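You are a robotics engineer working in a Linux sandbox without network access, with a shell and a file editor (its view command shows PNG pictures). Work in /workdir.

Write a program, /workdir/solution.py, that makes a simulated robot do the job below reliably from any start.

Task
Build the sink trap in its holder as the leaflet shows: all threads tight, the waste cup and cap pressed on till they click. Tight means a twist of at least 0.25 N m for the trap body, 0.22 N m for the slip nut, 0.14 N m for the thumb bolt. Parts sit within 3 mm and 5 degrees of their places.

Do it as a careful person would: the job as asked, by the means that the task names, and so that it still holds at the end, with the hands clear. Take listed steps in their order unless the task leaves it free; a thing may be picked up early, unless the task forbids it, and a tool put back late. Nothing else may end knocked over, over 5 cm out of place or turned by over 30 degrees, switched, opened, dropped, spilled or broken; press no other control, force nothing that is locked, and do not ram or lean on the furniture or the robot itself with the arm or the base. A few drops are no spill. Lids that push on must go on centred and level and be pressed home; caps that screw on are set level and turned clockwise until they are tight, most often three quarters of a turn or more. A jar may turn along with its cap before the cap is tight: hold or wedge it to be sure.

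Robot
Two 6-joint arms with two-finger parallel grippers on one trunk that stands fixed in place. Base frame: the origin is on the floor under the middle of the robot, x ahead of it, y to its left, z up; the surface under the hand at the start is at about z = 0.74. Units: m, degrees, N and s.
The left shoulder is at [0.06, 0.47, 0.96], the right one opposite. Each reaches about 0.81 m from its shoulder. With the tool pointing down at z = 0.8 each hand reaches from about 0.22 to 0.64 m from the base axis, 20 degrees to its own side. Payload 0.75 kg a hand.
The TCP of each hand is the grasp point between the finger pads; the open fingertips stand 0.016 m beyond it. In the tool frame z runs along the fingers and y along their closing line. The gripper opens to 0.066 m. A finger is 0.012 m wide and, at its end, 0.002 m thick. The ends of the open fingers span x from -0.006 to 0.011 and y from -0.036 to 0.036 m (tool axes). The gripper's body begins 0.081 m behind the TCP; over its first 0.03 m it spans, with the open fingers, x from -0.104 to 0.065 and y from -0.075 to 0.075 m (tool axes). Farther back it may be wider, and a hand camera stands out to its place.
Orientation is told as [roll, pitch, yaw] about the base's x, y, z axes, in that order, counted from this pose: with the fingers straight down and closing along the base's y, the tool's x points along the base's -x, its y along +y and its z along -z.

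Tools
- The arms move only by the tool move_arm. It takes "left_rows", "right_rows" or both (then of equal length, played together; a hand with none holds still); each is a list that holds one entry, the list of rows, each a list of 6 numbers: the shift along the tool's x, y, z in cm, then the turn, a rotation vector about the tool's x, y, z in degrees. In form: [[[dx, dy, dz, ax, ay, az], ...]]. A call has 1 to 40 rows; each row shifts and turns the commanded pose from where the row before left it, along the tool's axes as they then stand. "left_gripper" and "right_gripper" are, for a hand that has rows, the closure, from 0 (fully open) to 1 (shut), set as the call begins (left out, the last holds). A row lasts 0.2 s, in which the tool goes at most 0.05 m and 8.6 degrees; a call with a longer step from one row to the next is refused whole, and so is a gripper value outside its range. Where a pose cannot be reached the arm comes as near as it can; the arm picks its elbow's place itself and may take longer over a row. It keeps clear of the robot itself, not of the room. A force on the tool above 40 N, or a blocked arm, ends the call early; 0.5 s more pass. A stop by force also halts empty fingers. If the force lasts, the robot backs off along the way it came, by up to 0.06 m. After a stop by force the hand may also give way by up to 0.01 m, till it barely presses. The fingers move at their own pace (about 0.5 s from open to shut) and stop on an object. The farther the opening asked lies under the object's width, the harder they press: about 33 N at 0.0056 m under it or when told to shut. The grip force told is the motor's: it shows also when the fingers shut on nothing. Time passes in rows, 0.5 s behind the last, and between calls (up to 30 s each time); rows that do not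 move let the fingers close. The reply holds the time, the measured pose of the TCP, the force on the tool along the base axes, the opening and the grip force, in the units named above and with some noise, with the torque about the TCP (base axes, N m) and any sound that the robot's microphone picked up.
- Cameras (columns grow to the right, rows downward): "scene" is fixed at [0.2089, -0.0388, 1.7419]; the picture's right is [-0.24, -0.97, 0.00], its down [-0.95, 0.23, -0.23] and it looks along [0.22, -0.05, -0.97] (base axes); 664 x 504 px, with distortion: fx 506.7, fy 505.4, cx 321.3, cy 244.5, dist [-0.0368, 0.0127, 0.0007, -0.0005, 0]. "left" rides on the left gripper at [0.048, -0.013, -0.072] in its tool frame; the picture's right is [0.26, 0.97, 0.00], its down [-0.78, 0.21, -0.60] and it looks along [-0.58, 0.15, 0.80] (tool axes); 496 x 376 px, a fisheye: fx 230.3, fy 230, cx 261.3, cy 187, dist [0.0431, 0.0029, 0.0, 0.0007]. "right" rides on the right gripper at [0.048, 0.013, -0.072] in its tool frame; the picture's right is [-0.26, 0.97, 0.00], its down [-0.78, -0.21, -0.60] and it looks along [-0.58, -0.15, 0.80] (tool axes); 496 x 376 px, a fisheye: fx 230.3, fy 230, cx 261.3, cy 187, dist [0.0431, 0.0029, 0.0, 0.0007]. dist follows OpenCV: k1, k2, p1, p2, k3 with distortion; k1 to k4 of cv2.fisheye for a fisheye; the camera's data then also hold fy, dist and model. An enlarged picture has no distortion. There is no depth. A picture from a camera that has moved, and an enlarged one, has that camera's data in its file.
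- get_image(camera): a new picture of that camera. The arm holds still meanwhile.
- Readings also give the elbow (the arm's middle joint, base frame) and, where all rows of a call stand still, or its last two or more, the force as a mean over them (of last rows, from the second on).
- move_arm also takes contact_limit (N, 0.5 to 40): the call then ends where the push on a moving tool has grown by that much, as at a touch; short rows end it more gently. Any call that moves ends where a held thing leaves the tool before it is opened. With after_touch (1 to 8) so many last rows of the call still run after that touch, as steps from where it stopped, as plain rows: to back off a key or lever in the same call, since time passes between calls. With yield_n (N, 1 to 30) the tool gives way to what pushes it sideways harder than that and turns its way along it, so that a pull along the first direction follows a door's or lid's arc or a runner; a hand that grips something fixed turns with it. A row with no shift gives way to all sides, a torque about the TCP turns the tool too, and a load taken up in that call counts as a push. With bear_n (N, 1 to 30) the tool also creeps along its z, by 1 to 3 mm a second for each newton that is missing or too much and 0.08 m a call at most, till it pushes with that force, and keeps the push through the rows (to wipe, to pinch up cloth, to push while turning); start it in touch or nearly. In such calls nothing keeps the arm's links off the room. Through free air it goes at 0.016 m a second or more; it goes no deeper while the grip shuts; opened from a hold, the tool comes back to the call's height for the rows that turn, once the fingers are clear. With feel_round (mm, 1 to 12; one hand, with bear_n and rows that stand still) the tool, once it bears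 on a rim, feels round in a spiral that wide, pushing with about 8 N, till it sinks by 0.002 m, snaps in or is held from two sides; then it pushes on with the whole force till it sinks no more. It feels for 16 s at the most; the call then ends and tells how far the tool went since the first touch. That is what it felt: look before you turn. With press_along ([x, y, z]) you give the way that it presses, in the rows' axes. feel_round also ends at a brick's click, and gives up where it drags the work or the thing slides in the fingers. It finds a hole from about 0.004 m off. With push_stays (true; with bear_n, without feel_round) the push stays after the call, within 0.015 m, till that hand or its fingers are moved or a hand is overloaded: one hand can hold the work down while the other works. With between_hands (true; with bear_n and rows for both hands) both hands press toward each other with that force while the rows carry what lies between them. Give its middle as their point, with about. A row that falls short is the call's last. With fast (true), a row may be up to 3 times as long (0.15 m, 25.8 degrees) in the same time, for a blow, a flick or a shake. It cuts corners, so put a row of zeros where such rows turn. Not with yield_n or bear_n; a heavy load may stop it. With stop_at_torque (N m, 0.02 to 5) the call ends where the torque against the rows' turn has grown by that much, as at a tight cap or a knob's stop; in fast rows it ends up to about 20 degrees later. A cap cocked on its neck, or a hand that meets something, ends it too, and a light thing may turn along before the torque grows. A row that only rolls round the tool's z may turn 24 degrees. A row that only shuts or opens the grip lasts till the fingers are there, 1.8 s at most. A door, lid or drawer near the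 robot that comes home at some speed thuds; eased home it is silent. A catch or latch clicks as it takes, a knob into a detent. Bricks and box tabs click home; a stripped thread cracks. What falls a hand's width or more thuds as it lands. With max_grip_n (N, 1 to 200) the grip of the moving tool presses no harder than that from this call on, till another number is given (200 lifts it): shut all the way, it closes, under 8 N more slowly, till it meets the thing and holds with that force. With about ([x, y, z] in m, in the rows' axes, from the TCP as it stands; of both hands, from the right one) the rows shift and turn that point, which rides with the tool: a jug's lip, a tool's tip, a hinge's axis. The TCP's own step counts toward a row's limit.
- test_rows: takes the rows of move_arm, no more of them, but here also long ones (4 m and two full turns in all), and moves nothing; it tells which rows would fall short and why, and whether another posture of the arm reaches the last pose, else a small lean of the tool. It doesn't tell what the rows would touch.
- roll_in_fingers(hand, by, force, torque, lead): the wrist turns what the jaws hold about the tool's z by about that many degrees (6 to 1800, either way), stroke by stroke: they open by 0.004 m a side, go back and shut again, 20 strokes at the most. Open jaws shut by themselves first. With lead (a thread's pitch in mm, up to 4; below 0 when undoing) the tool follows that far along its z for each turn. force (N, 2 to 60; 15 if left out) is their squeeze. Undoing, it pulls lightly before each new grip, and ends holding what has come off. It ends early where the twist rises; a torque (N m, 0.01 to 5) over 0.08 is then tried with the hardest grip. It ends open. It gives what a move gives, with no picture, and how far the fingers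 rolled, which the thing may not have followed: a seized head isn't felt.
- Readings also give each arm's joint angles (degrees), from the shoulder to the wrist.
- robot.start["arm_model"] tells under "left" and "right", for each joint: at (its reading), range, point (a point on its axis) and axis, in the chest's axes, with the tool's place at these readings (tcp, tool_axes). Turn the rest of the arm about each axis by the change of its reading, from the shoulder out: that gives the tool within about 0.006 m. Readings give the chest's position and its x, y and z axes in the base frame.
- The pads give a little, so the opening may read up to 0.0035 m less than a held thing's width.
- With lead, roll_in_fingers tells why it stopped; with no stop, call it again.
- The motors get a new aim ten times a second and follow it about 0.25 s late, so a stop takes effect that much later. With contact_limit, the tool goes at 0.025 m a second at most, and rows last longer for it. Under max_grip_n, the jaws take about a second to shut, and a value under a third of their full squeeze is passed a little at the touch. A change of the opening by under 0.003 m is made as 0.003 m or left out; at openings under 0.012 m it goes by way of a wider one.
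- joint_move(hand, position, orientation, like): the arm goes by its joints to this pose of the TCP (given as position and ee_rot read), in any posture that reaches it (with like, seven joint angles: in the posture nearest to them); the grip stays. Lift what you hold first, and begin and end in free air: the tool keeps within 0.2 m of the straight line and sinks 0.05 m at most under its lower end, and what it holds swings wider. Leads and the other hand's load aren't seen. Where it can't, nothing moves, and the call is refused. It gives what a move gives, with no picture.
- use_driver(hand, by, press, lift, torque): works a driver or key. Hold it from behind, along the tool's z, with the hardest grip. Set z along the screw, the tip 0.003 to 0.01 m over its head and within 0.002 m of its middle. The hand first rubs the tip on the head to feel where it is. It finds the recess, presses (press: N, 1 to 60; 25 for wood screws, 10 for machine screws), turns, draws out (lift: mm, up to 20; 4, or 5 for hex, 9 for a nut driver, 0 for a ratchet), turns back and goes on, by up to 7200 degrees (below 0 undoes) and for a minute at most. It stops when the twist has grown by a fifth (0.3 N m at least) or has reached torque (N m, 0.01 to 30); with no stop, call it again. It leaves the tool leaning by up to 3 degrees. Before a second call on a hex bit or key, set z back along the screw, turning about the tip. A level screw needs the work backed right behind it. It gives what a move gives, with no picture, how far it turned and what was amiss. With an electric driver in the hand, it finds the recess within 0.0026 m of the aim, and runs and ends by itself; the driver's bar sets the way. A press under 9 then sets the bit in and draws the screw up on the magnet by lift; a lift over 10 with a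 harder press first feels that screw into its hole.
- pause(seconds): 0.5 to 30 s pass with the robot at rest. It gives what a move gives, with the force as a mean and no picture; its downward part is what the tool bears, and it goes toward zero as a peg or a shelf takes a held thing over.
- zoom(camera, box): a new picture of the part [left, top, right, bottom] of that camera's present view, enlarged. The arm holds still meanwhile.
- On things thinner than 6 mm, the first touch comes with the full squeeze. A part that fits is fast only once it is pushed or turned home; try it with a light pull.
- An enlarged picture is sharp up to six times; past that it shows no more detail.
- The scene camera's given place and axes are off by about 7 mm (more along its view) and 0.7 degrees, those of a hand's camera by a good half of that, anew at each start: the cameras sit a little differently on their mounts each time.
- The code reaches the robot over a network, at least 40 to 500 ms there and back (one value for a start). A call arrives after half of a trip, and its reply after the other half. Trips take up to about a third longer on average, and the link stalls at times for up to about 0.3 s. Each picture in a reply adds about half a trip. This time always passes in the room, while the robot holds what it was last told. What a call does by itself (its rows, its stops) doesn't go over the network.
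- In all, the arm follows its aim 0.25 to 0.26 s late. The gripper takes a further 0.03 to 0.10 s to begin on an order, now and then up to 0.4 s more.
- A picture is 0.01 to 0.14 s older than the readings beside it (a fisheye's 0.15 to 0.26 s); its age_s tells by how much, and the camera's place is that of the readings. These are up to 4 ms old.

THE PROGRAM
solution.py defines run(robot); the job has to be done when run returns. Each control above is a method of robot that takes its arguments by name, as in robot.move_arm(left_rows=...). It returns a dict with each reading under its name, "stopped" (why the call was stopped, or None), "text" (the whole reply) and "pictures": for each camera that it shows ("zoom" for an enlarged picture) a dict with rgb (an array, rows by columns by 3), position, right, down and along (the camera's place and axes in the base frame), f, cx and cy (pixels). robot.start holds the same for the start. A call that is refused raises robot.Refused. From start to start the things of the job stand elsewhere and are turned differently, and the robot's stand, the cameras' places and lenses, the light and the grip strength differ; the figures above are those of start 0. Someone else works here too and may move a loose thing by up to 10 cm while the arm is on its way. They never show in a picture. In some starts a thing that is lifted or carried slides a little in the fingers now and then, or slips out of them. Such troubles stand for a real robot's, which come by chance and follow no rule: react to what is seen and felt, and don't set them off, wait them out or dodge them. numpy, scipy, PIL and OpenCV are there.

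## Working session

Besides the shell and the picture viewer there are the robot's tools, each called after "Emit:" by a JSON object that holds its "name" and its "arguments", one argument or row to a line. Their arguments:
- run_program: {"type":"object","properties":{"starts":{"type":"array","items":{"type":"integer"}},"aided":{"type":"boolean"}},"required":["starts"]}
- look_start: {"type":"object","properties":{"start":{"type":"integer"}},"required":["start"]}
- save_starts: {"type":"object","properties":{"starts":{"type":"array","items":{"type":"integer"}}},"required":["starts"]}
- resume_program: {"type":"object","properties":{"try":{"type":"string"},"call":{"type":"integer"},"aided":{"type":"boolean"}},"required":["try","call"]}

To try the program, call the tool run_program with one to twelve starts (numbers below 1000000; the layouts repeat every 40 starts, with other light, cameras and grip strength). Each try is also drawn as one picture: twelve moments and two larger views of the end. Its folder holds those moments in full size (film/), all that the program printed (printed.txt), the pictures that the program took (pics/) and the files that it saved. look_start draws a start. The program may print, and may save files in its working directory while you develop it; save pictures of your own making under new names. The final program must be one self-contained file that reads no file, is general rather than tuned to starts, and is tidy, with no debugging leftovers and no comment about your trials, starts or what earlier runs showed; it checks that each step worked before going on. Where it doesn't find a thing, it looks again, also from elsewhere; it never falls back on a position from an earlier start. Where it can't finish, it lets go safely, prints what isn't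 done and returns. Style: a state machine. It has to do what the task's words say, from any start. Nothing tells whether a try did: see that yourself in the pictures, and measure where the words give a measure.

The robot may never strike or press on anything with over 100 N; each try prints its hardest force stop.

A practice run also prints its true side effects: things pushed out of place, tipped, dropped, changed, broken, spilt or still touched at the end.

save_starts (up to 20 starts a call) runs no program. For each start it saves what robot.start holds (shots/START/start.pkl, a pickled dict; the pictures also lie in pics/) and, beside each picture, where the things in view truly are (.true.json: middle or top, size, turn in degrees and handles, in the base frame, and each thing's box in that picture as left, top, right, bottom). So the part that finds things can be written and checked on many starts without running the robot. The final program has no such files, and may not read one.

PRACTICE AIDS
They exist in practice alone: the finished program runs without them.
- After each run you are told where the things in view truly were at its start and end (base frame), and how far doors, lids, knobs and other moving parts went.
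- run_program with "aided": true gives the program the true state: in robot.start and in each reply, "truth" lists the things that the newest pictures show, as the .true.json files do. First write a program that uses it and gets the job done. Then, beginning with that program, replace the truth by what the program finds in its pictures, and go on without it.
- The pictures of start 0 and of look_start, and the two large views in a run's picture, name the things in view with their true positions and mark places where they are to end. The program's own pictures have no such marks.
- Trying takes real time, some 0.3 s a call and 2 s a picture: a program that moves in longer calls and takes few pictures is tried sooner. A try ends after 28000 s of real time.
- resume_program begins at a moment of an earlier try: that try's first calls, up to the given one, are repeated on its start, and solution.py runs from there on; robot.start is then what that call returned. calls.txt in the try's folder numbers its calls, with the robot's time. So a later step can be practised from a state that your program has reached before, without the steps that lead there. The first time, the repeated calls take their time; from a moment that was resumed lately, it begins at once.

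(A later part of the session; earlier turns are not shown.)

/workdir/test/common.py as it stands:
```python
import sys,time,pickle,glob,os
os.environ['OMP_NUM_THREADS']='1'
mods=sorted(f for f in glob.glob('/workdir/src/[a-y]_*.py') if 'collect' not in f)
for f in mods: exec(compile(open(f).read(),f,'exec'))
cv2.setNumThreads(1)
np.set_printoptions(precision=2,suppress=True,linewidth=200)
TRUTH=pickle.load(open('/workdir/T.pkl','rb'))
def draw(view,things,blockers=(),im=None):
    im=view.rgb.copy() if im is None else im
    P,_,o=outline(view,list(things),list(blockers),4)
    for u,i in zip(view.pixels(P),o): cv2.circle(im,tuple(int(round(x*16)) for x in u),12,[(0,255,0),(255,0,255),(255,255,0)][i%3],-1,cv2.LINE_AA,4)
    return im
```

```bash
cd /workdir; cat src/d_arm.py src/z_dev.py
```

```text
# -------------------------------------------------------------------------------------------- arms

FULL_OPENING = 0.066
JOINT_STIFFNESS = np.array([145, 190, 270, 30, 130, 15])  # N m per radian of lag behind the aim
# Each joint lags behind its aim by: a bias, a share of its gravity torque, and friction the way it moves.
LAG_GUESS = DEG * np.array([(0, 0, 0.14), (-0.4, -0.125, 1.02), (-0.15, 0, 0.38),
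                            (-0.05, -0.3, 0.17), (-0.1, -0.1, 0.14), (0, 0, 0.12)])
LAG_DOUBT = DEG * np.array([(0.15, 0, 0.02), (0.3, 0.03, 0.05), (0.2, 0.03, 0.04),
                            (0.2, 0.3, 0.03), (0.2, 0.2, 0.03), (0.2, 0, 0.03)])
LAG_NOISE = DEG * np.array([0.08, 0.13, 0.2, 0.25, 0.15, 0.3])
# The hand is off from its readings by: joint offsets, a twist of the whole scene, and a local rest.
SCENE_PIVOT = np.array([0.5, -0.05, BOARD_TOP])
OFFSET_DOUBT = np.r_[DEG * np.array([1, 1.5, 2, 3, 2.5, 2.5]), DEG * np.array([0.1, 0.1, 0.6]),
                     MM * np.array([10, 10, 2]), [0.4 * DEG] * 3, [1.5 * MM] * 3]
HAND_BOX = (70, 0, 450, 260)
FINGER_BOX = (130, 80, 390, 300)


class Link:
    """The calls to the robot, with its newest readings and the sounds that it reported."""

    def __init__(self, robot):
        self.robot, self.readings, self.sounds = robot, robot.start, []
        self.gains = {camera: white_balance(picture["rgb"]) for camera, picture in robot.start["pictures"].items()}

    def call(self, control, **arguments):
        try:
            reply = getattr(self.robot, control)(**arguments)
        except self.robot.Refused as refusal:
            raise Setback(f"{control} was refused: {refusal}") from None
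        if "left_position" in reply:
            self.readings = reply
        self.sounds += [line for line in reply["text"].splitlines() if line.startswith("heard")]
        return reply

    def zoom(self, camera, box):
        reply = self.call("zoom", camera=camera, box=[float(edge) for edge in box])
        return View.of(reply["pictures"]["zoom"], self.gains[camera])


class Arm:
    """One soft arm. It learns how far its joints lag, and from pictures where its hand truly is."""

    def __init__(self, link, side):
        self.link, self.side = link, side
        self.aim = self.joints
        self.lag_model = LAG_GUESS.copy()
        self.lag_spread = np.array([np.diag(doubt ** 2) for doubt in LAG_DOUBT])
        self.offsets = np.zeros(18)
        self.offset_spread = np.diag(OFFSET_DOUBT ** 2)
        self.last_seen_at = self.joints
        self.mount = inverse(self.told_pose) @ View.of(link.robot.start["pictures"][side]).pose
        self.calibrated = self.has_bearings = False
        self.load = None  # the Thing in the hand, with its pose in the tool frame

    # What the readings say

    def reading(self, name):
        return self.link.readings[f"{self.side}_{name}"]

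    @property
    def width(self):
        return self.reading("width")

    @property
    def told_pose(self):
        roll, pitch, yaw = np.radians(self.reading("ee_rot"))
        return shift(*self.reading("position")) @ rz(yaw) @ ry(pitch) @ rx(roll) @ POINTING_DOWN

    @property
    def joints(self):
        """The joint readings, with the digits that rounding took restored from the told pose."""
        coarse = np.radians(np.delete(self.reading("joint angles"), 2)) * JOINT_SIGNS[self.side]
        rest = np.nan_to_num(wrap(backward(self.side, self.told_pose) - coarse))
        return coarse + np.clip(rest, -0.06 * DEG, 0.06 * DEG)

    @property
    def twist_felt(self):
        """The torque on the hand about the upright through its pad."""
        arm = self.told_pose[:3, :3] @ PAD
        return (self.reading("ft_torque") - np.cross(arm, self.reading("ft_force")))[2]

    # Where the hand truly is

    def corrections(self):
        """The joint offsets, the turn and the shift that the true tool has beyond them."""
        joints, scene, local = self.offsets.reshape(3, 6)
        return joints, twisted(np.eye(4), scene, SCENE_PIVOT), twisted(np.eye(4), local * (1, 1, 1, 0, 0, 0)), local[3:]

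    def tool_at(self, readings):
        """The tool's true poses at these joint readings."""
        joints, scene, turn, move = self.corrections()
        poses = forward(self.side, readings + joints)
        poses[..., :3, :3] = turn[:3, :3] @ poses[..., :3, :3]
        poses[..., :3, 3] += move
        return scene @ poses

    @property
    def tool(self):
        return self.tool_at(self.joints)

    @property
    def pad(self):
        return apply(self.tool, PAD)

    def solve(self, tools):
        """The joint readings at which the tool truly has these poses."""
        joints, scene, turn, move = self.corrections()
        poses = inverse(scene) @ tools
        poses[..., :3, :3] = turn[:3, :3].T @ poses[..., :3, :3]
        poses[..., :3, 3] -= move
        return backward(self.side, poses) - joints

    def camera_doubt(self):
        """How the camera's pose hangs on the offsets, whose spread grows with the way since the last look."""
        way = abs(self.joints - self.last_seen_at)
        self.last_seen_at = self.joints
        drift = np.r_[(0.006 * way) ** 2, np.zeros(6), OFFSET_DOUBT[12:] ** 2 * min(1.0, 0.05 + way.sum() / 2)]
        self.offset_spread += np.diag(drift)
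        eye = (self.tool @ self.mount)[:3, 3]
        slopes = np.c_[jacobian(self.side, self.joints + self.offsets[:6], eye),
                       lever(eye - SCENE_PIVOT), lever(eye - self.tool[:3, 3])]
        return slopes, slopes @ self.offset_spread @ slopes.T

    def correct(self, camera, spread, slopes, doubt):
        """Kalman update with the camera pose that a picture gave and the spread that it left."""
        gain = self.offset_spread @ slopes.T @ inverse(doubt)
        self.offsets += gain @ twist_between(self.tool @ self.mount, camera)
        self.offset_spread -= gain @ (doubt - spread) @ gain.T
        self.offsets[12:] += twist_between(self.tool, camera @ inverse(self.mount))

    def lose_bearings(self):
        self.offset_spread += np.diag(OFFSET_DOUBT ** 2) / 4
        self.has_bearings = False

    def calibrate(self):
        """Finds out how the camera sits on the hand, by the open fingers in its picture."""
        mount = finger_mount(self.link.zoom(self.side, FINGER_BOX), self.mount, self.width)
        if mount is not None:
            self.mount, self.calibrated = mount, True

    def picture(self):
        view = self.link.zoom(self.side, HAND_BOX)
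        view.pose = self.tool @ self.mount
        return view

    def gripper(self):
        return Thing("gripper", gripper_shape(self.width), self.tool)

    def carried(self):
        return Thing(self.load.name, self.load.shape, self.tool @ self.load.pose)

    def balls(self, joints, width, loaded=False):
        """Centres and radii of the balls that stand in for the arm at these joint readings."""
        riding = hand_balls(width)
        if loaded and self.load:
            skin = apply(self.load.pose, self.load.shape.skin[::5])
            riding = np.vstack([riding, np.c_[skin, np.zeros(len(skin))]])
        links = link_balls(self.side, joints)
        centres = np.concatenate([apply(self.tool_at(joints), riding[:, :3]), links], -2)
        return centres, np.r_[riding[:, 3], np.full(links.shape[-2], LINK_RADIUS)]

    def body(self, joints=None):
        return Thing("arm", Balls(*self.balls(self.joints if joints is None else joints, self.width)), np.eye(4))

    # Motion

    def lag_terms(self, joints, ways):
        return np.stack(np.broadcast_arrays(1.0, gravity_torques(self.side, joints), ways), -1)

    def aim_for(self, joints, ways=0.0):
        """What to command so that the joints come to these angles, moving the given ways."""
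        return joints + (self.lag_terms(joints, ways) * self.lag_model).sum(-1)

    def learn_lag(self, terms, lag, usable):
        for j in np.flatnonzero(usable):
            spread = self.lag_spread[j]
            variance = terms[j] @ spread @ terms[j] + LAG_NOISE[j] ** 2
            gain, limit = spread @ terms[j] / variance, 2 * np.sqrt(variance)
            self.lag_model[j] += gain * np.clip(lag[j] - terms[j] @ self.lag_model[j], -limit, limit)
            spread -= np.outer(gain, terms[j] @ spread)

    def jump(self, joints):
        """Goes by the robot's own joint move, after which its commanded pose is known again."""
        aim = self.aim_for(joints)
        pose = forward(self.side, aim)
        turn = pose @ POINTING_DOWN
        angles = np.arctan2(turn[2, 1], turn[2, 2]), -np.arcsin(turn[2, 0]), np.arctan2(turn[1, 0], turn[0, 0])
        self.aim = self.aim_for(self.joints)
        reply = self.link.call(
            "joint_move", hand=self.side, position=pose[:3, 3].tolist(), orientation=np.degrees(angles).tolist(),
            like=np.insert(np.degrees(aim * JOINT_SIGNS[self.side]), 2, 0).tolist())
        if reply["stopped"]:
            self.aim = self.aim_for(self.joints)
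            raise Setback(f"the {self.side} arm was stopped: {reply['stopped']}")
        self.aim = aim

    def rows_through(self, aims):
        poses = forward(self.side, np.vstack([self.aim, aims]))
        steps = inverse(poses[:-1]) @ poses[1:]
        return np.array([twist_between(np.eye(4), step) for step in steps])[:, (3, 4, 5, 0, 1, 2)] * np.repeat(
            (100, 1 / DEG), 3)

    def send(self, aims, opening=None, force=None):
        """Commands joint aims, one row each unless a step is too long. Opening and force set the grip."""
        rows = self.rows_through(aims)
        counts = np.ceil(np.maximum(norm(rows[:, :3]) / 4.6, norm(rows[:, 3:]) / 8.25) + 1e-6).astype(int)
        knots = np.vstack([self.aim, aims])
        aims = np.vstack([np.linspace(a, b, count + 1)[1:] for a, b, count in zip(knots, knots[1:], counts)])
        options = {} if opening is None else {f"{self.side}_gripper": float(np.clip(1 - opening / FULL_OPENING, 0, 1))}
        if force is not None:
            options["max_grip_n"] = force
        for first in range(0, len(aims), 40):
            batch = aims[first:first + 40]
            options[f"{self.side}_rows"] = [self.rows_through(batch).round(5).tolist()]
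            reply = self.link.call("move_arm", **options)
            self.aim = batch[-1]
            if reply["stopped"] or "out of reach" in reply["text"]:
                self.jump(self.joints)
                raise Setback(f"the {self.side} arm was stopped: {reply['stopped'] or 'out of reach'}")

    def follow(self, path, free=True, wrench=None, **grip):
        """Runs along a joint path. A free move teaches the lag; a wrench is kept up all the way."""
        start = self.joints
        steps = np.diff(path, axis=0, prepend=start[None])
        if not (np.isfinite(path).all() and path[:, 4].min() > 9 * DEG and abs(steps).max() < 45 * DEG
                and abs(path[:, (3, 5)]).max() < 173 * DEG):
            raise Setback(f"the {self.side} arm cannot follow its path")
        ways, end = np.clip(steps / (0.05 * DEG), -1, 1), path[-1]
        aims = self.aim_for(path, ways)
        if wrench is None:
            self.send([*aims, aims[-1], aims[-1], self.aim_for(end)], **grip)
        else:
            aims += [self.give_for(joints, wrench) for joints in path]
            self.send([*aims, aims[-1]], **grip)
        self.lag_spread[:, 0, 0] += (0.01 * DEG) ** 2 + (0.003 * (end - start)) ** 2
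        if free and wrench is None:
            one_way = np.cumprod(steps[::-1] * ways[-1] > 0, 0)
            moved = (((self.joints - start) * ways[-1] > 0.03 * DEG) | (abs(end - self.joints) > 0.1 * DEG)
                     | (abs((steps[::-1] * one_way).sum(0)) > DEG))
            self.learn_lag(self.lag_terms(end, ways[-1]), aims[-1] - self.joints, moved & (abs(ways[-1]) == 1))

    def give_for(self, joints, wrench):
        """How much farther to aim so that the pad exerts this torque and force."""
        return jacobian(self.side, joints, apply(forward(self.side, joints), PAD)).T @ wrench / JOINT_STIFFNESS

    def travel(self, stops, **grip):
        """Goes in straight joint lines through the stops, easing in and out."""
        stops = np.vstack([self.joints, stops])
        marks = np.r_[0, np.cumsum(abs(np.diff(stops, axis=0)).max(1) + 1e-6)]
        count = int(marks[-1] / (5 * DEG)) + 3
        along = marks[-1] * (1 - np.cos(np.pi * np.arange(1, count + 1) / count)) / 2
        along = np.union1d(along, marks[1:-1])
        self.follow(np.array([np.interp(along, marks, angles) for angles in stops.T]).T, **grip)

    def glide(self, goal, step=8 * MM, **options):
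        """Moves the tool in a straight line."""
        start = self.tool
        twist = twist_between(start, goal)
        count = int(max(norm(twist[3:]) / step, norm(twist[:3]) / (4 * DEG))) + 1
        self.follow(self.solve(np.array([twisted(start, twist * (k + 1) / count) for k in range(count)])), **options)

    def miss(self, goal):
        """How far the pad or the load's foot is off; height counts half, and a turn counts at a finger's length."""
        point = self.load.pose[:3, 3] if self.load else PAD
        offset = apply(self.tool, point) - apply(goal, point)
        return max(norm(offset * (1, 1, 0.5)), norm(twist_between(self.tool, goal)[:3]) * 0.06)

    def settle(self, goal, tolerance, tries=5, **options):
        """Repeats a move until the sticking joints have come close enough."""
        for _ in range(tries):
            if self.miss(goal) < tolerance:
                break
            self.glide(goal, **options)

    def squeeze(self, opening, force=200, rows=4):
        self.send([self.aim] * rows, opening=opening, force=force)

    def push_down(self, force, rows=3):
        """Presses straight down with about this force and keeps pressing."""
        aim = self.aim_for(self.joints) + self.give_for(self.joints, np.r_[0, 0, 0, -force * UP])
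        self.send([*np.linspace(self.aim, aim, 4)[1:], *[aim] * rows])

    def let_go(self, opening):
        """Takes the push off and opens the fingers."""
        self.send([self.aim_for(self.joints)] * 3, opening=opening, force=200)


# ---- development logging (not part of the final program)
import pickle, time, os, io, sys, traceback
np.set_printoptions(precision=1, suppress=True, linewidth=220, sign=' ')
cv2.setNumThreads(1)
DEV = dict(calls=0, pics=0, looks=0, job=None, truth={})
_print = print
def log(*a):
    with open('out.txt', 'a') as f: f.write(' '.join(str(x) for x in a) + '\n')
def print(*a): log('##', *a); 'done' in str(a) or _print(*a)
class _P(pickle.Pickler):
    def persistent_id(s, o):
        if isinstance(o, Link): return ('link', '')
        if isinstance(o, Part): return ('part', o.name)
        if isinstance(o, (Shape, type)):
            for k, v in globals().items():
                if v is o: return ('g', k)
def dump(o, f):
    with open(f, 'wb') as h: _P(h).dump(o)
def undump(f, link=None):
    class U(pickle.Unpickler):
        def persistent_load(s, p): return link if p[0] == 'link' else PARTS[p[1]] if p[0] == 'part' else globals()[p[1]]
    return U(open(f, 'rb')).load()
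def wrap_(cls, name):
    def deco(fn):
        old = getattr(cls, name) if cls else globals()[name]
        new = lambda *a, **k: fn(old, *a, **k)
        new.__name__ = name
        setattr(cls, name, new) if cls else globals().__setitem__(name, new)
    return deco
def clock(): return round(DEV['job'].link.readings['clock'], 1)
@wrap_(Link, 'call')
def _(old, s, control, **k):
    DEV['calls'] += 1; n = len(s.sounds); r = old(s, control, **k)
    for t in r.get('truth') or []: DEV['truth'].setdefault(t['name'], [])
    for name in {t['name'] for t in r.get('truth') or []}: DEV['truth'][name] = [t for t in r['truth'] if t['name'] == name]
    if s.sounds[n:]: log('   SOUND', DEV['calls'], s.sounds[n:])
    if r.get('stopped') or 'out of reach' in r['text']: log('   STOP', DEV['calls'], control, [l for l in r['text'].split('\n') if not l.startswith(('clock', 'left_', 'right_', 'chest'))])
    return r
def truth_err(w, thing):
    T = DEV['truth']; n = 'sealing ring' if 'ring' in thing.name else thing.name
    if n not in T or 'holder0' not in DEV: return ''
    m = apply(inverse(w.board.pose), apply(thing.pose, np.array([.0147 * (n == 'trap body'), 0, PARTS[thing.name].height / 2]))) + DEV['holder0']
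    t = min(T[n], key=lambda t: norm(m - t['centre']))
    return f"err{(m - t['centre']) * 1e3} tilt {tilt_of(thing.pose) / DEG:.0f}/{t.get('tilt')}"
@wrap_(None, 'look')
def _(old, view, arm, other, world, focus=None, doubt=()):
    DEV['looks'] = n = DEV['pics']; t0 = time.process_time(); T0 = arm.tool; f0 = focus.pose if focus else None
    dump((arm, other, world, focus, doubt, {k: v for k, v in arm.link.readings.items() if k not in ('pictures', 'truth')}), f'L/{n:03d}.pkl')
    try: fit = old(view, arm, other, world, focus, doubt)
    except Setback: log(f'  look{n} FAILED'); sketch(n, DEV['view'], arm, other, world); raise
    d = twist_between(T0, arm.tool); st = [t for t in (world.holder, *world.trap) if t is not focus]
    log(f'  look{n} {arm.side[0]} q{fit.quality():.2f} st{fit.quality(st):.2f} d{norm(d[:3]) / DEG:.1f}° {d[3:] * 1e3}', f'focus{fit.quality([focus]):.2f} {(focus.pose - f0)[:3, 3] * 1e3} {norm(twist_between(f0, focus.pose)[:3]) / DEG:.0f}° {truth_err(world, focus)}' if focus else 'top ' + truth_err(world, world.trap[-1]) if world.trap else '', f'{time.process_time() - t0:.1f}s')
    sketch(n, fit.view, arm, other, world); return fit
@wrap_(Arm, 'picture')
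def _(old, s):
    v = DEV['view'] = old(s); DEV['pics'] += 1; cv2.imwrite(f"L/{DEV['pics']:03d}_0.png", v.rgb[..., ::-1]); dump((v.focal, v.centre), f"L/{DEV['pics']:03d}_0.cam"); return v
def sketch(n, view, arm, other, world):
    im = view.rgb.copy(); things = [world.board, world.holder, *world.trap, *world.loose.values()] + ([arm.carried()] if arm.load else [])
    P, _, o = outline(view, things, [arm.gripper(), other.gripper()], 5)
    for u, i in zip(view.pixels(P), o): cv2.circle(im, tuple(int(round(x * 16)) for x in u), 12, [(0, 255, 0), (255, 0, 255), (255, 255, 0)][i % 3], -1, cv2.LINE_AA, 4)
    cv2.imwrite(f'L/d{n}.jpg', im[..., ::-1])
@wrap_(None, 'fit_load')
def _(old, view, arm, world):
    dump((arm, DEV['job'].hands.other(arm), world, None, (), {k: v for k, v in arm.link.readings.items() if k not in ('pictures', 'truth')}), f"L/{DEV['pics']:03d}l.pkl")
    p = arm.load.pose; q = old(view, arm, world); d = twist_between(p @ shift(z=0), arm.load.pose)
    log(f'   load{DEV["pics"]} q{q:.2f} w{arm.width * 1e3:.1f} {d[:3] / DEG} {d[3:] * 1e3} {truth_err(world, arm.carried())}'); sketch(f"{DEV['pics']}l", view, arm, DEV['job'].hands.other(arm), world); return q
@wrap_(Arm, 'glide')
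def _(old, s, goal, *a, **k):
    old(s, goal, *a, **k); log(f'    glide#{DEV["calls"]} z{(s.pad[2] - BOARD_TOP) * 1e3:.1f} {(s.pad - apply(goal, PAD)) * 1e3} {norm(twist_between(s.tool, goal)[:3]) / DEG:.1f}° F{np.array(s.reading("ft_force"))}')
@wrap_(Arm, 'travel')
def _(old, s, stops, **k):
    old(s, stops, **k); log(f'    travel#{DEV["calls"]} {s.side[0]} {len(stops)} to{np.degrees(stops[-1]).round()} off{np.degrees(s.joints - stops[-1])}')
@wrap_(Arm, 'squeeze')
def _(old, s, *a, **k):
    old(s, *a, **k); log(f'    squeeze#{DEV["calls"]} w{s.width * 1e3:.1f} gf{s.reading("grip_force")}')
@wrap_(Arm, 'push_down')
def _(old, s, force, **k):
    old(s, force, **k); log(f'    push#{DEV["calls"]} {force} pad{(s.pad - DEV["job"].world.axis()[:3, 3]) * 1e3} F{np.array(s.reading("ft_force"))} w{s.width * 1e3:.1f}')
@wrap_(Hands, 'run_down')
def _(old, s, part, progress, turn):
    old(s, part, progress, turn); t = DEV['truth'].get(part.name, [{}])[0]
    log(f'   stroke#{DEV["calls"]} t{clock()} turned {progress.turned / DEG:.0f} Mz', ' '.join(DEV.pop('mz', [])), 'truth', t.get('yaw'), t.get('centre', [0] * 3)[2])
@wrap_(Arm, 'follow')
def _(old, s, path, free=True, wrench=None, **k):
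    old(s, path, free, wrench, **k)
    if wrench is not None: DEV.setdefault('mz', []).append(f'{s.twist_felt * 100:.0f}' + (f"@{DEV['truth'].get(DEV['job'].part.name, [{}])[0].get('yaw', 0):.0f}" if DEV['job'].part.name == 'thumb bolt' and DEV['job'].progress.turned > 28 else ''))
@wrap_(Planner, 'pick')
def _(old, s, part, *a):
    k = old(s, part, *a); h = inverse(k.pose) @ k.tool
    log(f'  pick {k.arm.side} {(np.pi - tilt_of(h)) / DEG:.0f}{"f" * int(h[2, 0] > 0)} cost {k.cost:.1f} at {k.pose[:3, 3] * 1e3} tilt {tilt_of(k.pose) / DEG:.0f}', '' if k.rest is None else f'rest {k.rest[:3, 3] * 1e3} {tilt_of(k.rest) / DEG:.0f}'); return k
@wrap_(Hands, 'tighten')
def _(old, s, part, sw, progress):
    log(f'  sweep {sw.arm.side} {sw.pitch / DEG:.0f} {sw.flip / DEG:.0f} start {sw.start / DEG:.0f} span {sw.span / DEG:.0f} cost {sw.cost:.1f}'); return old(s, part, sw, progress)
@wrap_(Part, 'sits_right')
def _(old, s, pose, level):
    r = old(s, pose, level); log(f'  sits {r} {pose[:3, 3] * 1e3} level {level * 1e3:.1f} tilt {tilt_of(pose) / DEG:.1f}'); return r
@wrap_(None, 'stitched_view')
def _(old, *a):
    v = old(*a); dump((v.rgb, v.focal, v.centre, v.pose), f'L/scene{DEV["calls"]}.pkl'); return v
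def state_(name):
    @wrap_(Job, name)
    def _(old, s):
        if name in ('plan', 'screw', 'insert', 'recover', 'inspect'): dump((s, DEV['calls'], DEV['looks'], DEV['pics'], DEV.get('holder0'), name), f'L/job{DEV["calls"]}.pkl')
        if (len(STEPS) - len(s.todo) >= STOP_AFTER) or time.time() - DEV['t0'] > 60 * MINUTES: log('DEV STOP'); return None
        log(f'{name} [{s.part.name if s.todo else ""}] call {DEV["calls"]} t{clock()} real {time.time() - DEV["t0"]:.0f} cpu {time.process_time():.0f}')
        try: r = old(s)
        except Setback: raise
        except Exception: log(traceback.format_exc()); raise
        if name == 'survey':
            for p in s.todo: log('   ', p.name, truth_err(s.world, s.world.loose[p.name]) if p.name in s.world.loose else 'MISSING')
        return r
for n in 'prepare survey search plan take look_around stage insert inspect screw press centre tick_off recover finish give_up'.split(): state_(n)
def run(robot):
    os.makedirs('L', exist_ok=True); DEV['t0'] = time.time()
    if RESUME:
        link = Link(robot); job, DEV['calls'], DEV['looks'], DEV['pics'], h0, name = undump(RESUME, link); DEV['job'] = job
        if h0 is not None: DEV['holder0'] = h0
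        return job.run(getattr(job, name))
    for t in robot.start.get('truth') or []:
        DEV['truth'].setdefault(t['name'], []).append(t)
        if t['name'] == 'trap holder': DEV['holder0'] = np.array([t['centre'][0], t['centre'][1], BOARD_TOP])
    job = DEV['job'] = Job(robot); job.run(job.prepare)
    log('END', clock(), 'real', round(time.time() - DEV['t0']))
```

```bash
cd /workdir; cat src/c_vision.py; cat test/replay.py
```

```text
# ------------------------------------------------------------------------------------------ vision

RANDOM = np.random.default_rng(0)
EDGE_BINS = 8
SURE_FIT, GOOD_FIT, FAIR_FIT, POOR_FIT = 0.78, 0.66, 0.5, 0.35


def white_balance(rgb):
    """The gains that turn the prevailing colour of a picture grey."""
    light = np.log(cv2.GaussianBlur(rgb, (0, 0), 1.0) + 6.0).reshape(-1, 3)
    return np.exp(np.median(light.mean(1, keepdims=True) - light, 0))


class View:
    """A picture without distortion, and the pose of the camera that took it."""

    def __init__(self, rgb, focal, centre, pose):
        self.rgb = np.ascontiguousarray(rgb)
        self.focal, self.centre, self.pose = focal, np.array(centre, float), pose
        self.size = np.array(self.rgb.shape[1::-1])

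    @classmethod
    def of(cls, picture, gains=1.0):
        left, _, right = np.linalg.svd(np.array([picture[axis] for axis in ("right", "down", "along")]).T)
        pose = shift(*picture["position"])
        pose[:3, :3] = left @ right
        rgb = np.minimum(picture["rgb"] * gains + 0.5, 255).astype(np.uint8)
        return cls(rgb, picture["f"], (picture["cx"], picture["cy"]), pose)

    @property
    def eye(self):
        return self.pose[:3, 3]

    @property
    def projection(self):
        """Turns a direction in the base frame into homogeneous pixels."""
        lens = np.array([[self.focal, 0, self.centre[0]], [0, self.focal, self.centre[1]], [0, 0, 1]])
        return lens @ self.pose[:3, :3].T

    def pixels(self, points):
        """Where the points show; those behind the camera come to lie far outside the picture."""
        image = (points - self.eye) @ self.projection.T
        return np.where(image[..., 2:] > 5 * MM, image[..., :2] / np.maximum(image[..., 2:], 5 * MM), -1e4)

    def shows(self, pixels, border=5):
        return ((pixels > border) & (pixels < self.size - border)).all(-1)

    def on_level(self, pixels, z):
        rays = np.c_[pixels, np.ones(len(pixels))] @ inverse(self.projection).T
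        return self.eye + rays * (z - self.eye[2]) / rays[:, 2:]

    def normals(self, points, tangents):
        along = unit(self.pixels(points + 0.1 * MM * tangents) - self.pixels(points))
        return np.c_[along[:, 1], -along[:, 0]]

    def motion(self, points, pivot):
        """How the points move in the picture for each component of a twist about the pivot."""
        axes = self.pose[:3, :3].T
        local = (points - self.eye) @ axes.T
        depth = np.maximum(local[:, 2, None, None], 5 * MM)
        slide = self.focal * (axes[:2] - local[:, :2, None] / depth * axes[2]) / depth
        return np.concatenate([np.cross((points - pivot)[:, None], slide), slide], 2)

    @cached_property
    def colours(self):
        return self.rgb.astype(np.float32)

    def profiles(self, pixels, normals, offsets):
        """The colours along short lines across an edge, averaged along it."""
        lines = pixels[:, None] + offsets[:, None] * normals[:, None]
        along = normals[:, None, ::-1] * (-1, 1)
        return sum(cv2.remap(self.colours, (lines + step * along).astype(np.float32), None, cv2.INTER_CUBIC,
                             borderMode=cv2.BORDER_REPLICATE) for step in range(-2, 3)) / 5

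    def edges_near(self, pixels, normals, reach):
        """Offsets and strengths of the four clearest edges within `reach` pixels along each normal."""
        offsets = np.arange(-reach - 1, reach + 1.01, 0.5)
        profiles = self.profiles(pixels, normals, offsets)
        slope = norm(profiles[:, 3:] - profiles[:, :-3]) / 1.5
        before, here, after = slope[:, :-2], slope[:, 1:-1], slope[:, 2:]
        strength = np.where((here > before) & (here >= after), here, 0)
        place = offsets[1:-4] + 0.75 + 0.25 * (before - after) / np.minimum(before - 2 * here + after, -1e-6)
        best = np.argsort(-strength, 1)[:, :4]
        return np.take_along_axis(place, best, 1), np.take_along_axis(strength, best, 1)

    @cached_property
    def grain(self):
        """The strength of the edges that noise alone makes."""
        angles = circle(300)
        spots = RANDOM.uniform(0.2, 0.8, (300, 2)) * self.size
        return 1.5 * np.percentile(self.edges_near(spots, np.c_[np.cos(angles), np.sin(angles)], 3)[1][:, 0], 25)

    @cached_property
    def masks(self):
        """Which pixels may show a thing of each colour."""
        red, green, blue = np.log(cv2.GaussianBlur(self.colours, (0, 0), 1.0).transpose(2, 0, 1) + 6)
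        bright = np.maximum(np.maximum(red, green), blue)
        masks = {"blue": blue - red > 0.36, "red": red - green > 0.55,
                 "gold": (green - blue > 0.42) & (red - green < 0.55),
                 "black": bright < np.percentile(bright[::8, ::8], 80) - 0.75}
        masks["pale"] = ~(masks["blue"] | masks["red"] | masks["gold"])
        return masks

    @cached_property
    def edge_map(self):
        """The edge pixels, and the direction across the edge at every pixel."""
        smooth = cv2.GaussianBlur(self.colours, (0, 0), 1.0)
        dx, dy = cv2.Sobel(smooth, cv2.CV_32F, 1, 0), cv2.Sobel(smooth, cv2.CV_32F, 0, 1)
        xx, yy, xy = (np.einsum("ijk,ijk->ij", a, b) for a, b in ((dx, dx), (dy, dy), (dx, dy)))
        angle, strength = np.arctan2(2 * xy, xx - yy) / 2, np.sqrt(xx + yy)
        slopes = [(strength * component(angle)).astype(np.int16) for component in (np.cos, np.sin)]
        return cv2.Canny(*slopes, 20, 36, L2gradient=True) > 0, angle

    @cached_property
    def edge_distances(self):
        """For each of a few directions, how far every pixel is from an edge that runs that way."""
        edges, angle = self.edge_map
        maps = []
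        for direction in circle(EDGE_BINS) / 2:
            free = np.ones(edges.shape, np.uint8)
            free[edges] = abs(np.cos(angle[edges] - direction)) < 0.94
            maps.append(np.minimum(cv2.distanceTransform(free, cv2.DIST_L2, 3) * 4, 255).astype(np.uint8))
        return np.array(maps)

    def index(self, pixels):
        """Places of pixels (points, 2, ...) in the flattened picture."""
        whole = np.rint(pixels).astype(np.int32)
        return whole[:, 1] * np.int32(self.size[0]) + whole[:, 0]

    def closeness(self, indices, normals, tolerance):
        """Over points (rows), the sum of: 1 on a matching edge, falling to 0 at `tolerance` pixels off."""
        bins = np.rint(np.arctan2(normals[:, 1], normals[:, 0]) / np.pi * EDGE_BINS).astype(np.int32) % EDGE_BINS
        distances = self.edge_distances.take(indices + bins[:, None] * np.int32(self.size.prod()), mode="clip")
        limit = np.uint8(min(4 * tolerance, 255))
        return len(normals) - np.minimum(distances, limit).sum(0, np.int32) / limit


def hidden(points, eye, things):
    mask = np.zeros(len(points), bool)
    for thing in things:
        back = inverse(thing.pose)
        mask[~mask] = thing.shape.hides(apply(back, points[~mask]), apply(back, eye))
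    return mask


def outline(view, things, blockers, spacing):
    """Points and tangents of the things' edges that show in the view, and the index of their owners."""
    found = []
    for index, thing in enumerate(things):
        points, tangents, labels = thing.shape.edges(apply(inverse(thing.pose), view.eye))
        points = apply(thing.pose, points)
        pixels = view.pixels(points)
        keep = np.flatnonzero(view.shows(pixels))
        cells = (pixels[keep] // spacing).astype(int) @ (1, 1000) + labels[keep] * 1000 ** 2
        keep = keep[np.unique(cells, return_index=True)[1]]
        found.append((points[keep], tangents[keep] @ thing.pose[:3, :3].T, np.full(len(keep), index)))
    points, tangents, owners = (np.concatenate(column) for column in zip(*found))
    keep = ~hidden(points, view.eye, [*things, *blockers])
    return points[keep], tangents[keep], owners[keep]


@dataclass
class Freedom:
    """A way in which some things may be off together: by the twist root @ (unit normal) about the pivot."""
    things: list
    pivot: np.ndarray
    root: np.ndarray

    @classmethod
    def within(cls, things, frame, degrees, millimetres):
        """Standard deviations about and along the axes of a frame."""
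        sigmas = np.r_[np.broadcast_to(degrees, 3) * DEG, np.broadcast_to(millimetres, 3) * MM]
        return cls(things, frame[:3, 3], np.kron(np.eye(2), frame[:3, :3]) * sigmas)


class Fit:
    """Lays the outlines of things on the edges of a view, moving them within their freedoms.

    Earlier freedoms carry the later ones along. The things keep their poses; see `placed`.
    """

    def __init__(self, view, things, blockers, freedoms):
        self.view, self.things, self.blockers, self.freedoms = view, things, blockers, freedoms
        self.state = np.zeros((len(freedoms), 6))
        self.spread = np.eye(self.state.size)
        self.owners, self.weights = np.zeros(0, int), np.zeros(0)

    def motion(self, thing, among=slice(None)):
        motion = np.eye(4)
        for freedom, state in list(zip(self.freedoms, self.state))[among][::-1]:
            if thing in freedom.things:
                motion = twisted(motion, freedom.root @ state, freedom.pivot)
        return motion

    def placed(self, thing, among=slice(None)):
        return self.motion(thing, among) @ thing.pose

    def sample(self, spacing):
        """Picks the edge points that show at present; they are kept in their owners' own frames."""
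        things, blockers = ([Thing(t.name, t.shape, self.placed(t)) for t in group]
                            for group in (self.things, self.blockers))
        points, tangents, self.owners = outline(self.view, things, blockers, spacing)
        back = inverse(np.array([thing.pose for thing in things]))[self.owners]
        self.samples = back @ np.stack([np.c_[points, np.ones(len(points))], np.c_[tangents, 0 * self.owners]], 2)

    def project(self):
        """Pixels and normals of the samples, and how they move with the state of each freedom."""
        poses = np.array([self.placed(thing) for thing in self.things])
        points, tangents = (poses[self.owners, :3] @ self.samples).transpose(2, 0, 1)
        motions = []
        for k, freedom in enumerate(self.freedoms):
            pivot = apply(self.motion(freedom.things[0], slice(k + 1)), freedom.pivot)
            moved = np.array([thing in freedom.things for thing in self.things])[self.owners]
            motions.append(self.view.motion(points, pivot) @ freedom.root * moved[:, None, None])
        return self.view.pixels(points), self.view.normals(points, tangents), motions

    def hunt(self, k, rounds=7, spacing=11, scale=1.0):
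        """A coarse random search over one freedom that narrows round by round."""
        for step in range(rounds):
            if step % 3 == 0:
                self.sample(spacing)
            pixels, normals, motions = self.project()
            moved = np.flatnonzero(motions[k].any((1, 2)))
            if len(moved) < 4 or scale * np.percentile(norm(motions[k][moved]), 90) < 1:
                return
            trials = RANDOM.standard_normal((1200, 6), np.float32) * np.float32(scale) * self.freedoms[k].root.any(0)
            trials[0] = 0
            motion = motions[k][moved].astype(np.float32)
            tolerance = max(2.5, 0.5 * scale * np.median(norm(motion)))
            spots = pixels[moved, :, None].astype(np.float32) + motion @ trials.T
            score = self.view.closeness(self.view.index(spots), normals[moved], tolerance)
            self.state[k] += trials[np.argsort(norm(self.state[k] + trials) ** 2 / 2 - score)[:8]].mean(0)
            scale *= 0.65

    def refine(self, blur=1):
        """Least squares on the nearby edges, each weighted by how clear and how near it is."""
        self.sample(4 * blur)
        self.weights = np.zeros(len(self.owners))
        if not len(self.owners):
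            return self
        for reach, sigma in blur * np.array([(5, 2.0), (3, 1.0), (3, 0.6)]):
            pixels, normals, motions = self.project()
            slopes = np.einsum("nk,nkj->nj", normals, np.concatenate(motions, 2))
            offsets, strength = self.view.edges_near(pixels, normals, reach)
            clear = np.maximum(strength - self.view.grain, 0) / (strength + 3)
            step, gain = np.zeros(self.state.size), 1 / (6 * sigma ** 2)
            for _ in range(6):
                match = clear * np.exp(-((offsets - (slopes @ step)[:, None]) / sigma) ** 2 / 2)
                match /= match.sum(1, keepdims=True) + 0.1
                self.weights = match.sum(1)
                self.spread = inverse(gain * (slopes.T * self.weights) @ slopes + np.eye(len(step)))
                step = self.spread @ (gain * slopes.T @ (match * offsets).sum(1) - self.state.ravel())
            self.state += step.reshape(-1, 6)
        return self

    def quality(self, things=None):
        """The share of the (given) things' outlines that lies on edges; 0 if hardly any is in view."""
        chosen = np.array([things is None or thing in things for thing in self.things])[self.owners]
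        return self.weights[chosen].sum() / max(chosen.sum(), 20)

    def weakest(self):
        """The same share for the direction that matches least; it is low if only straight lines happen to fit."""
        normals = self.project()[1]
        matched = (normals.T * self.weights) @ normals
        return np.linalg.eigvals(np.linalg.solve(normals.T @ normals + np.eye(2), matched)).real.min()

    def evidence(self):
        """How much more of the outlines lies on edges than would by chance."""
        return (self.weights - POOR_FIT).sum()


def finger_mount(view, mount, width):
    """The hand camera's true pose in the tool frame, from the fingers' straight edges; None if unseen."""
    lines = [((-0.86, 0, 16), (-24.5, 6.56, -48), np.linspace(0.04, 0.6, 16), -1),
             ((8, 3.04, 16), (14.3, 13.36, -12), np.linspace(0.06, 0.8, 12), 1),
             ((8, 0, 16), (-0.86, 0, 16), np.linspace(0.25, 0.75, 3), -1)]
    points, tangents = [], []
    for side in (1, -1):
        for start, end, along, bright_side in lines:
            start, end = (np.array([start, end]) * MM + (0, width / 2, 0)) * (1, side, 1)
            points += list(start + np.outer(along, end - start))
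            tangents += [unit(end - start) * side * bright_side] * len(along)
    points, tangents = np.array(points), np.array(tangents)
    prior = np.diag(1 / np.r_[[0.3 * DEG] * 3, [4 * MM] * 3] ** 2)
    view.pose, total = mount, np.zeros(6)
    for reach in (40, 25, 15, 8, 4, 3):
        normals, offsets = view.normals(points, tangents), np.arange(-reach - 2, reach + 2.01, 0.25)
        light = np.log(np.maximum(view.profiles(view.pixels(points), normals, offsets).max(2), 0) + 30)
        rise = light[:, 12:] - light[:, :-12]
        found, seen = offsets[6:-6][rise.argmax(1)], rise.max(1) > 0.2
        slopes, step = -np.einsum("nk,nkj->nj", normals, view.motion(points, view.eye)), np.zeros(6)
        for _ in range(8):
            weighted = slopes.T * seen / (1 + ((found - slopes @ step) * 5 / reach) ** 2)
            step = np.linalg.solve(weighted @ slopes + prior, weighted @ found - prior @ total)
        view.pose, total = twisted(view.pose, step), total + step
    return view.pose if np.mean(seen & (abs(found) < 1)) > 0.7 else None


exec(open('/workdir/test/common.py').read())
class RLink:
    def __init__(s): s.readings=None; s.sounds=[]
def undump(f,link=None):
    class U(pickle.Unpickler):
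        def persistent_load(s,p): return link if p[0]=='link' else PARTS[p[1]] if p[0]=='part' else globals()[p[1]]
    return U(open(f,'rb')).load()
def load(run,n,k=0):
    link=RLink(); arm,other,world,focus,doubt,rd=undump(f'/workdir/runs/{run}/L/{n:03d}.pkl',link); link.readings=rd
    f=sorted(glob.glob(f'/workdir/runs/{run}/L/{n:03d}_*.png'))[k]; foc,c=undump(f[:-3]+'cam'); rgb=cv2.imread(f)[...,::-1]
    arm.picture=lambda: View(rgb,foc,c,arm.tool@arm.mount)
    return arm,other,world,focus,doubt
def big(view,things,blockers,centre,half=110,z=3,spacing=3):
    u=view.pixels(centre); x0,y0=(u-half).astype(int); M=np.array([[z,0,-z*x0+(z-1)/2],[0,z,-z*y0+(z-1)/2]],float)
    im=cv2.warpAffine(view.rgb,M,(2*half*z,2*half*z),flags=cv2.INTER_CUBIC)
    P,_,o=outline(view,list(things),list(blockers),spacing)
    for p,i in zip(view.pixels(P),o): cv2.circle(im,tuple(int(round(x*16)) for x in M@np.r_[p,1]),16,[(0,200,0),(255,0,255),(255,128,0)][i%3],-1,cv2.LINE_AA,4)
    return im
def save(ims,cols=2):
    ims=list(ims)+[ims[0]*0]*(-len(ims)%cols)
    cv2.imwrite('/tmp/m.png',np.vstack([np.hstack(ims[i:i+cols]) for i in range(0,len(ims),cols)])[...,::-1])
def relook(run,n,k=0):
    arm,other,world,focus,doubt=load(run,n,k)
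    for t in world.trap:
        if t.name=='waste cup': world.levels[t.name]=.1715
    return look(arm.picture(),arm,other,world,focus,doubt),arm,other,world,focus
```

```bash
cd /workdir; cat test/loadseq.py; echo ------; ls -t test | head -12; echo; cat test/$(ls -t test | grep -i -E 'fall|bolt' | head -1)
```

```text
exec(open('/workdir/test/replay.py').read())
import re, multiprocessing as mp
nums=lambda s:[float(x) for x in re.findall(r'-?\d+\.?\d*',s)]
def variant(view,arm,world,mode):
    carried, blockers = arm.carried(), [arm.gripper(), *world.trap]
    spin = part_freedoms(carried, 0, 0)[1]
    def one(scale):
        play = Freedom.within([carried], arm.tool @ shift(*PAD), (min(2,2*scale), 4 * scale, min(2,2*scale)), (1.5 * scale, min(1,scale), 1.5 * scale))
        fit = Fit(view, [carried], blockers, [play, spin]); fit.hunt(0, rounds=4 + int(scale), spacing=7); return fit.refine()
    rating=lambda fit: fit.quality() - 0.005 * norm((fit.placed(carried) - carried.pose)[:3, 3]) / MM
    fit=best_fit((one(s) for s in (1,2,2,4,4)),SURE_FIT,rating); gain=0
    if mode:
        still=one(mode[0]); gain=fit.evidence()-still.evidence()
        if gain<mode[1]: fit=still
    if fit.quality()>FAIR_FIT: arm.load.pose=inverse(arm.tool)@fit.placed(carried)
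    return gain
MODES=[None,(.002,4.),(.002,7.),(.002,12.)]
def seq(a):
    run,name,lines=a; res=[]; cur=[None]*len(MODES)
    for l in lines:
        n=int(re.match(r'\s*load(\d+)',l).group(1)); br=re.findall(r'\[(.*?)\]',l); link=RLink()
        arm,other,world,_,_,link.readings=undump(f'/workdir/runs/{run}/L/{n:03d}l.pkl',link)
        foc,c=undump(f'/workdir/runs/{run}/L/{n:03d}_0.cam'); v=View(cv2.imread(f'/workdir/runs/{run}/L/{n:03d}_0.png')[...,::-1],foc,c,arm.tool@arm.mount)
        p0=arm.load.pose; logged=twisted(p0,np.r_[np.array(nums(br[0]))*DEG,np.array(nums(br[1]))*MM]); mid=np.array([.0147*(name=='trap body'),0,PARTS[name].height/2])
        true=apply(arm.tool@logged,mid)-np.array(nums(br[2]))*MM; tt=float(l.split('/')[-1]); row=[]
        for k,mode in enumerate(MODES):
            arm.load.pose=p0 if cur[k] is None else cur[k]
            g=variant(v,arm,world,mode); cur[k]=arm.load.pose; P=arm.carried().pose
            row.append((norm((apply(P,mid)-true)[:2])/MM,abs(tilt_of(P)/DEG-tt),g))
        res.append(row)
    return run,name,np.array(res)
jobs=[]
for f in [f for f in sorted(glob.glob("/workdir/runs/042*/out.txt")+glob.glob("/workdir/runs/039*/out.txt")) if "225" not in f]:
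    for m in re.finditer(r'^insert \[(.*?)\] call.*?(?=^(?:inspect|recover|stage))',open(f).read(),re.S|re.M):
        L=[l for l in m.group(0).split('\n') if l.startswith('   load')]
        if L and not ('275' in f and m.group(1) in('waste strainer','thumb bolt')): jobs.append((f.split('/')[3],m.group(1),L))
with mp.Pool(2) as P: R=P.map(seq,jobs)
pickle.dump(R,open('/tmp/loadseq.pkl','wb'))
for name in PARTS:
    r=np.array([x[2][-1] for x in R if x[1]==name]); print(f'{name:20s}',' | '.join(f'c{np.sqrt((r[:,k,0]**2).mean()):.2f}/{r[:,k,0].max():.1f} t{np.sqrt((r[:,k,1]**2).mean()):.2f}/{r[:,k,1].max():.1f}' for k in range(len(MODES))))
for run,name,r in R:
    if r[-1,:,1].max()>1.9: print(run,name,'tilt',r[:,:,1].T.round(1).tolist(),'gain',r[:,2,2].round(1))
------
trapq.py
toppled.py
loadseq.py
sink.py
sits.py
p275.py
sv3.py
sv2.py
sv1.py
survey.py
colour.py
boardall.py

import sys,re,glob,numpy as np
for d in sorted(glob.glob(f'/workdir/runs/{sys.argv[1]}_start*')):
    on=False; ys=[]; gf=[]; dry=None; pts=[]
    for l in open(d+'/out.txt',errors='ignore'):
        if re.match(r'[a-z_]+ \[',l):
            on='thumb bolt' in l
            if on and l.startswith('insert'): ys=[]
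        if not on: continue
        if 'squeeze#' in l: gf.append(float(l.split('gf')[1]))
        if 'sweep' in l: n=int(float(re.search(r'span (\d+)',l)[1])/7-1e-9)+1; dry='next'
        if 'stroke#' in l:
            m=re.search(r'turned (\d+) Mz (.*) truth (\S+) (\S+)',l); v=[x.split('@') for x in m[2].split()]
            if dry=='next': k=len(v)-1 if len(v)-1 in(n,n+1) else n; dry=[int(x[0]) for x in v[:k]]; v=v[k:]
            y=float(m[3])
            if not ys: ys=[(y,35.)]; continue
            y0,t0=ys[-1]
            if len(v)>1 and len(v[0])>1: pts+=[(t0+((y0-float(x[1])+10)%360-10),int(x[0])-f) for x,f in zip(v,dry)]
            ys.append((y,t0+((y0-y+10)%360-10)))
    if len(ys)>3:
        p=np.array(pts); s=' '.join(f'{a}:{p[(p[:,0]>=a)&(p[:,0]<a+15),1].mean():.0f}' for a in range(1665,1800,15) if ((p[:,0]>=a)&(p[:,0]<a+15)).any())
        print(d[-7:],'total',ys[-1][1],'grip',max(gf),s)
```

```bash
cd /workdir; grep -n -A70 'insert \[thumb bolt\]' runs/042_start261/out.txt | cut -c1-170 | head -120
```

```text
563:insert [thumb bolt] call 543 t1177.1 real 2424 cpu 88
564-    travel#544 l 3 to[-64.  43.  55.  72.  62. -89.] off[ 0.1 -0.   0.2 -0.  -0.  -0.3]
565-  look98 l q0.75 st0.74 d0.1° [ 1.2  0.7  1. ] top err[-0.7 -0.7 -0.6] tilt 1/0 0.2s
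566-   load98 q0.85 w18.6 [-0.2 -0.  -0.4] [ 0.3 -0.2 -0.8] err[-0.4  0.1 -0.3] tilt 0/1
567-    glide#546 z252.7 [-0.2  0.4  0.2] 0.1° F[ 1.  -1.6 -1.3]
568-  look99 l q0.80 st0.80 d0.1° [ 0.1 -0.   0.8] top err[-0.3 -0.8 -0.7] tilt 1/0 0.1s
569-   load99 q0.87 w18.6 [-0.9  1.3 -0.7] [ 0.3 -0.2 -0.7] err[-0.3 -0.5 -0.2] tilt 1/0
570-    glide#548 z248.9 [ 0.1  0.4 -3.6] 0.4° F[-2.1  3.4 -2. ]
571-    glide#549 z251.8 [ 0.1 -0.6 -0.8] 0.2° F[-0.1 -0.2 -0.3]
572-    glide#550 z243.5 [ 0.3 -1.  -1. ] 0.1° F[ 1.9 -5.6 -0.8]
573-    glide#551 z242.8 [-0.1  0.7 -1.7] 0.1° F[ 0.7 -1.7 -1.7]
574-    glide#552 z242.6 [-0.3  0.7 -1.9] 0.2° F[ 1.4 -1.9 -1.5]
575-  look100 l q0.82 st0.81 d0.1° [ 0.3  0.1  0.2] top err[ 0.2 -0.8 -0.6] tilt 1/0 0.2s
576-   load100 q0.86 w18.6 [-0.4  1.5 -0.9] [ 0.5 -0.4 -0.9] err[-1.1 -0.3 -0. ] tilt 1/1
577-    glide#554 z244.5 [ 0.8  0.6 -0.3] 0.2° F[ 1.5 -1.5 -1.4]
578-    glide#555 z244.5 [ 0.8  0.5 -0.3] 0.1° F[-1.4  3.8 -1.5]
579-    glide#556 z244.7 [ 0.6  0.3 -0.2] 0.1° F[ 0.6 -1.1 -0.6]
580-  look101 l q0.79 st0.79 d0.1° [ 0.3  0.3  0.1] top err[ 0.3 -0.8 -0.5] tilt 0/0 0.1s
581-   load101 q0.87 w18.6 [-0.1  2.4  0.3] [ 0.8  0.  -1.6] err[-2.  -0.4 -0.5] tilt 2/3
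582-    glide#558 z245.0 [ 0.1  0.6 -0.3] 0.3° F[-1.9  1.5 -0.5]
583-    glide#559 z245.8 [ 0.4  0.4  0.5] 0.2° F[-1.   2.2 -0.7]
584-  look102 l q0.78 st0.78 d0.1° [ 0.1  0.2 -0.2] top err[ 0.5 -0.7 -0.4] tilt 0/0 0.1s
585-   load102 q0.88 w18.6 [-0.1  1.4 -0.1] [ 0.3 -0.  -0.7] err[-1.8 -0.4 -0.8] tilt 1/5
586-    glide#561 z244.5 [ 0.7  1.3 -1.1] 0.2° F[-0.5  0.3 -0.9]
587-    glide#562 z246.3 [ 0.6  1.1  0.7] 0.2° F[-0.6  2.  -0.8]
588-    glide#563 z245.8 [ 0.1  0.2  0.3] 0.2° F[-0.3  0.  -1.1]
589-    glide#564 z239.0 [ 0.9 -0.4  2.5] 0.4° F[ 1.4 -2.7  0.9]
590-    glide#565 z239.1 [ 1.1 -0.9  6.6] 1.1° F[ 1.9 -3.3  3.6]
591-    glide#566 z238.8 [ 0.9 -0.9  6.3] 0.9° F[ 0.   0.6  2.8]
592-    glide#567 z239.4 [ 0.9 -0.5  6.8] 0.7° F[-0.8  2.4 -0.2]
593-    push#568 3 pad[  1.3  -0.7 239. ] F[ 2.1 -3.5  2.5] w18.6
594-   stroke#569 t1226.0 turned 35 Mz 11 truth 128.0 0.97
595-    glide#571 z258.7 [ 0.2 -2.   4.4] 0.7° F[-0.5 -1.  -0.5]
596-inspect [thumb bolt] call 571 t1230.5 real 2541 cpu 90
597-  look103 l q0.83 st0.84 d0.3° [-0.4 -0.6  0.4] focus0.54 [ 1.2  0.8 -1.5] 2° err[ 0.8 -0.6 -1.6] tilt 1/54 0.5s
598-  sits True [   0.3    0.4  192.4] level 193.9 tilt 0.7
599-screw [thumb bolt] call 572 t1230.5 real 2543 cpu 91
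600-    travel#574 l 1 to[-29.  36.  78. -76.  57. -75.] off[-0.1 -0.1 -0.4  0.1  0.1  0. ]
601-  look104 l q0.82 st0.82 d0.3° [-1.4 -0.7 -2. ] top err[ 0.5 -0.9 -0. ] tilt 0/54 0.3s
602-    glide#576 z210.2 [ 0.2  0.5  2.2] 0.1° F[-1.2  1.  -0.7]
603-  look105 l q0.81 st0.81 d0.1° [-0.1 -0.2  0.3] top err[ 0.2 -1.  -0.1] tilt 0/54 0.3s
604-    glide#578 z204.0 [-0.4 -0.3  2. ] 0.2° F[-1.5  1.  -1. ]
605-    glide#579 z197.1 [ 0.1 -1.3 -0.4] 0.1° F[-0.8  0.5 -0.3]
606-    glide#580 z199.1 [ 0.4 -1.1  1.6] 0.5° F[-0.6  0.8  0.1]
607-    glide#581 z199.0 [ 1.4 -1.1  1.5] 0.6° F[ 2.5 -1.7 -0.4]
608-    glide#582 z197.3 [ 0.4 -0.4 -0.2] 0.4° F[ 1.9 -1.1 -0.1]
609-    squeeze#583 w55.7 gf33.1
610-  sweep right 44 0 start 95 span 80 cost 5.7
611-    travel#584 r 1 to[ 31.  38.  47.  39.  77. -63.] off[ 0.2  0.3 -0.3 -0.2  0.5  0.1]
612-  look106 r q0.86 st0.85 d0.2° [-0.6  0.3 -0.9] top err[ 0.5 -2.3  0.1] tilt 0/54 0.3s
613-    glide#586 z254.5 [-1.5 -0.5 -1.4] 0.4° F[-4.5 -1.8 -2.2]
614-  look107 r q0.85 st0.84 d0.1° [ 0.1 -0.1  0.2] top err[ 0.2 -2.8  0.2] tilt 1/54 0.2s
615-    glide#588 z244.6 [-0.9 -0.2  0.1] 0.4° F[ 3.5  3.3  0.8]
616-    glide#589 z232.8 [ 1.7  0.2 -3.1] 0.3° F[ 3.5  2.   0. ]
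617-    glide#590 z231.7 [ 0.4 -0.5 -4.2] 0.5° F[ 6.7  2.9  1.8]
618-    glide#591 z230.4 [-0.4 -0.8 -5.5] 0.5° F[ 3.5  0.8  1.2]
619-    glide#592 z232.0 [-0.4  0.1 -3.9] 0.3° F[ 4.9  4.3  0.6]
620-    glide#593 z241.5 [-1.1 -0.3 -3. ] 0.4° F[ 0.3  0.2 -0.7]
621-    glide#594 z246.4 [ 0.5  0.9  1.9] 0.3° F[ 4.6  3.1  1. ]
622-    glide#595 z235.7 [ 0.9 -0.5 -0.2] 0.2° F[ 3.2  2.2  1.1]
623-    glide#596 z231.5 [-0.9 -1.3 -4.4] 0.6° F[-0.2  0.3 -0.8]
624-    glide#597 z235.5 [-0.1 -0.7 -0.4] 0.1° F[ 2.6  2.7 -0.3]
625-  look108 r q0.85 st0.85 d0.0° [-0.3 -0.2  0.2] focus0.63 [ 0.4  0.8  0.3] 0° err[-4.3 -2.9 -0.5] tilt 0/53 0.4s
626-    glide#612 z231.2 [ 0.   0.1  0.1] 0.1° F[-1.9 -1.6 -1.9]
627-    squeeze#613 w0.0 gf0.1
628-## thumb bolt: the fingers closed to 0 mm on it
629-recover [thumb bolt] call 613 t1311.9 real 2792 cpu 95
630-    glide#615 z271.0 [-0.3 -1.2 -3.4] 0.3° F[ 6.6  3.6  1.7]
631-    glide#617 z222.1 [ 0.9 -1.9  1.2] 0.3° F[ 1.7 -1.2 -0.7]
632-survey [thumb bolt] call 617 t1321.0 real 2815 cpu 95
633-    travel#618 l 1 to[  9.  -9. 106.  -2.  73.  10.] off[-0.4 -0.3 -0.1  0.1 -0.  -0.4]
```

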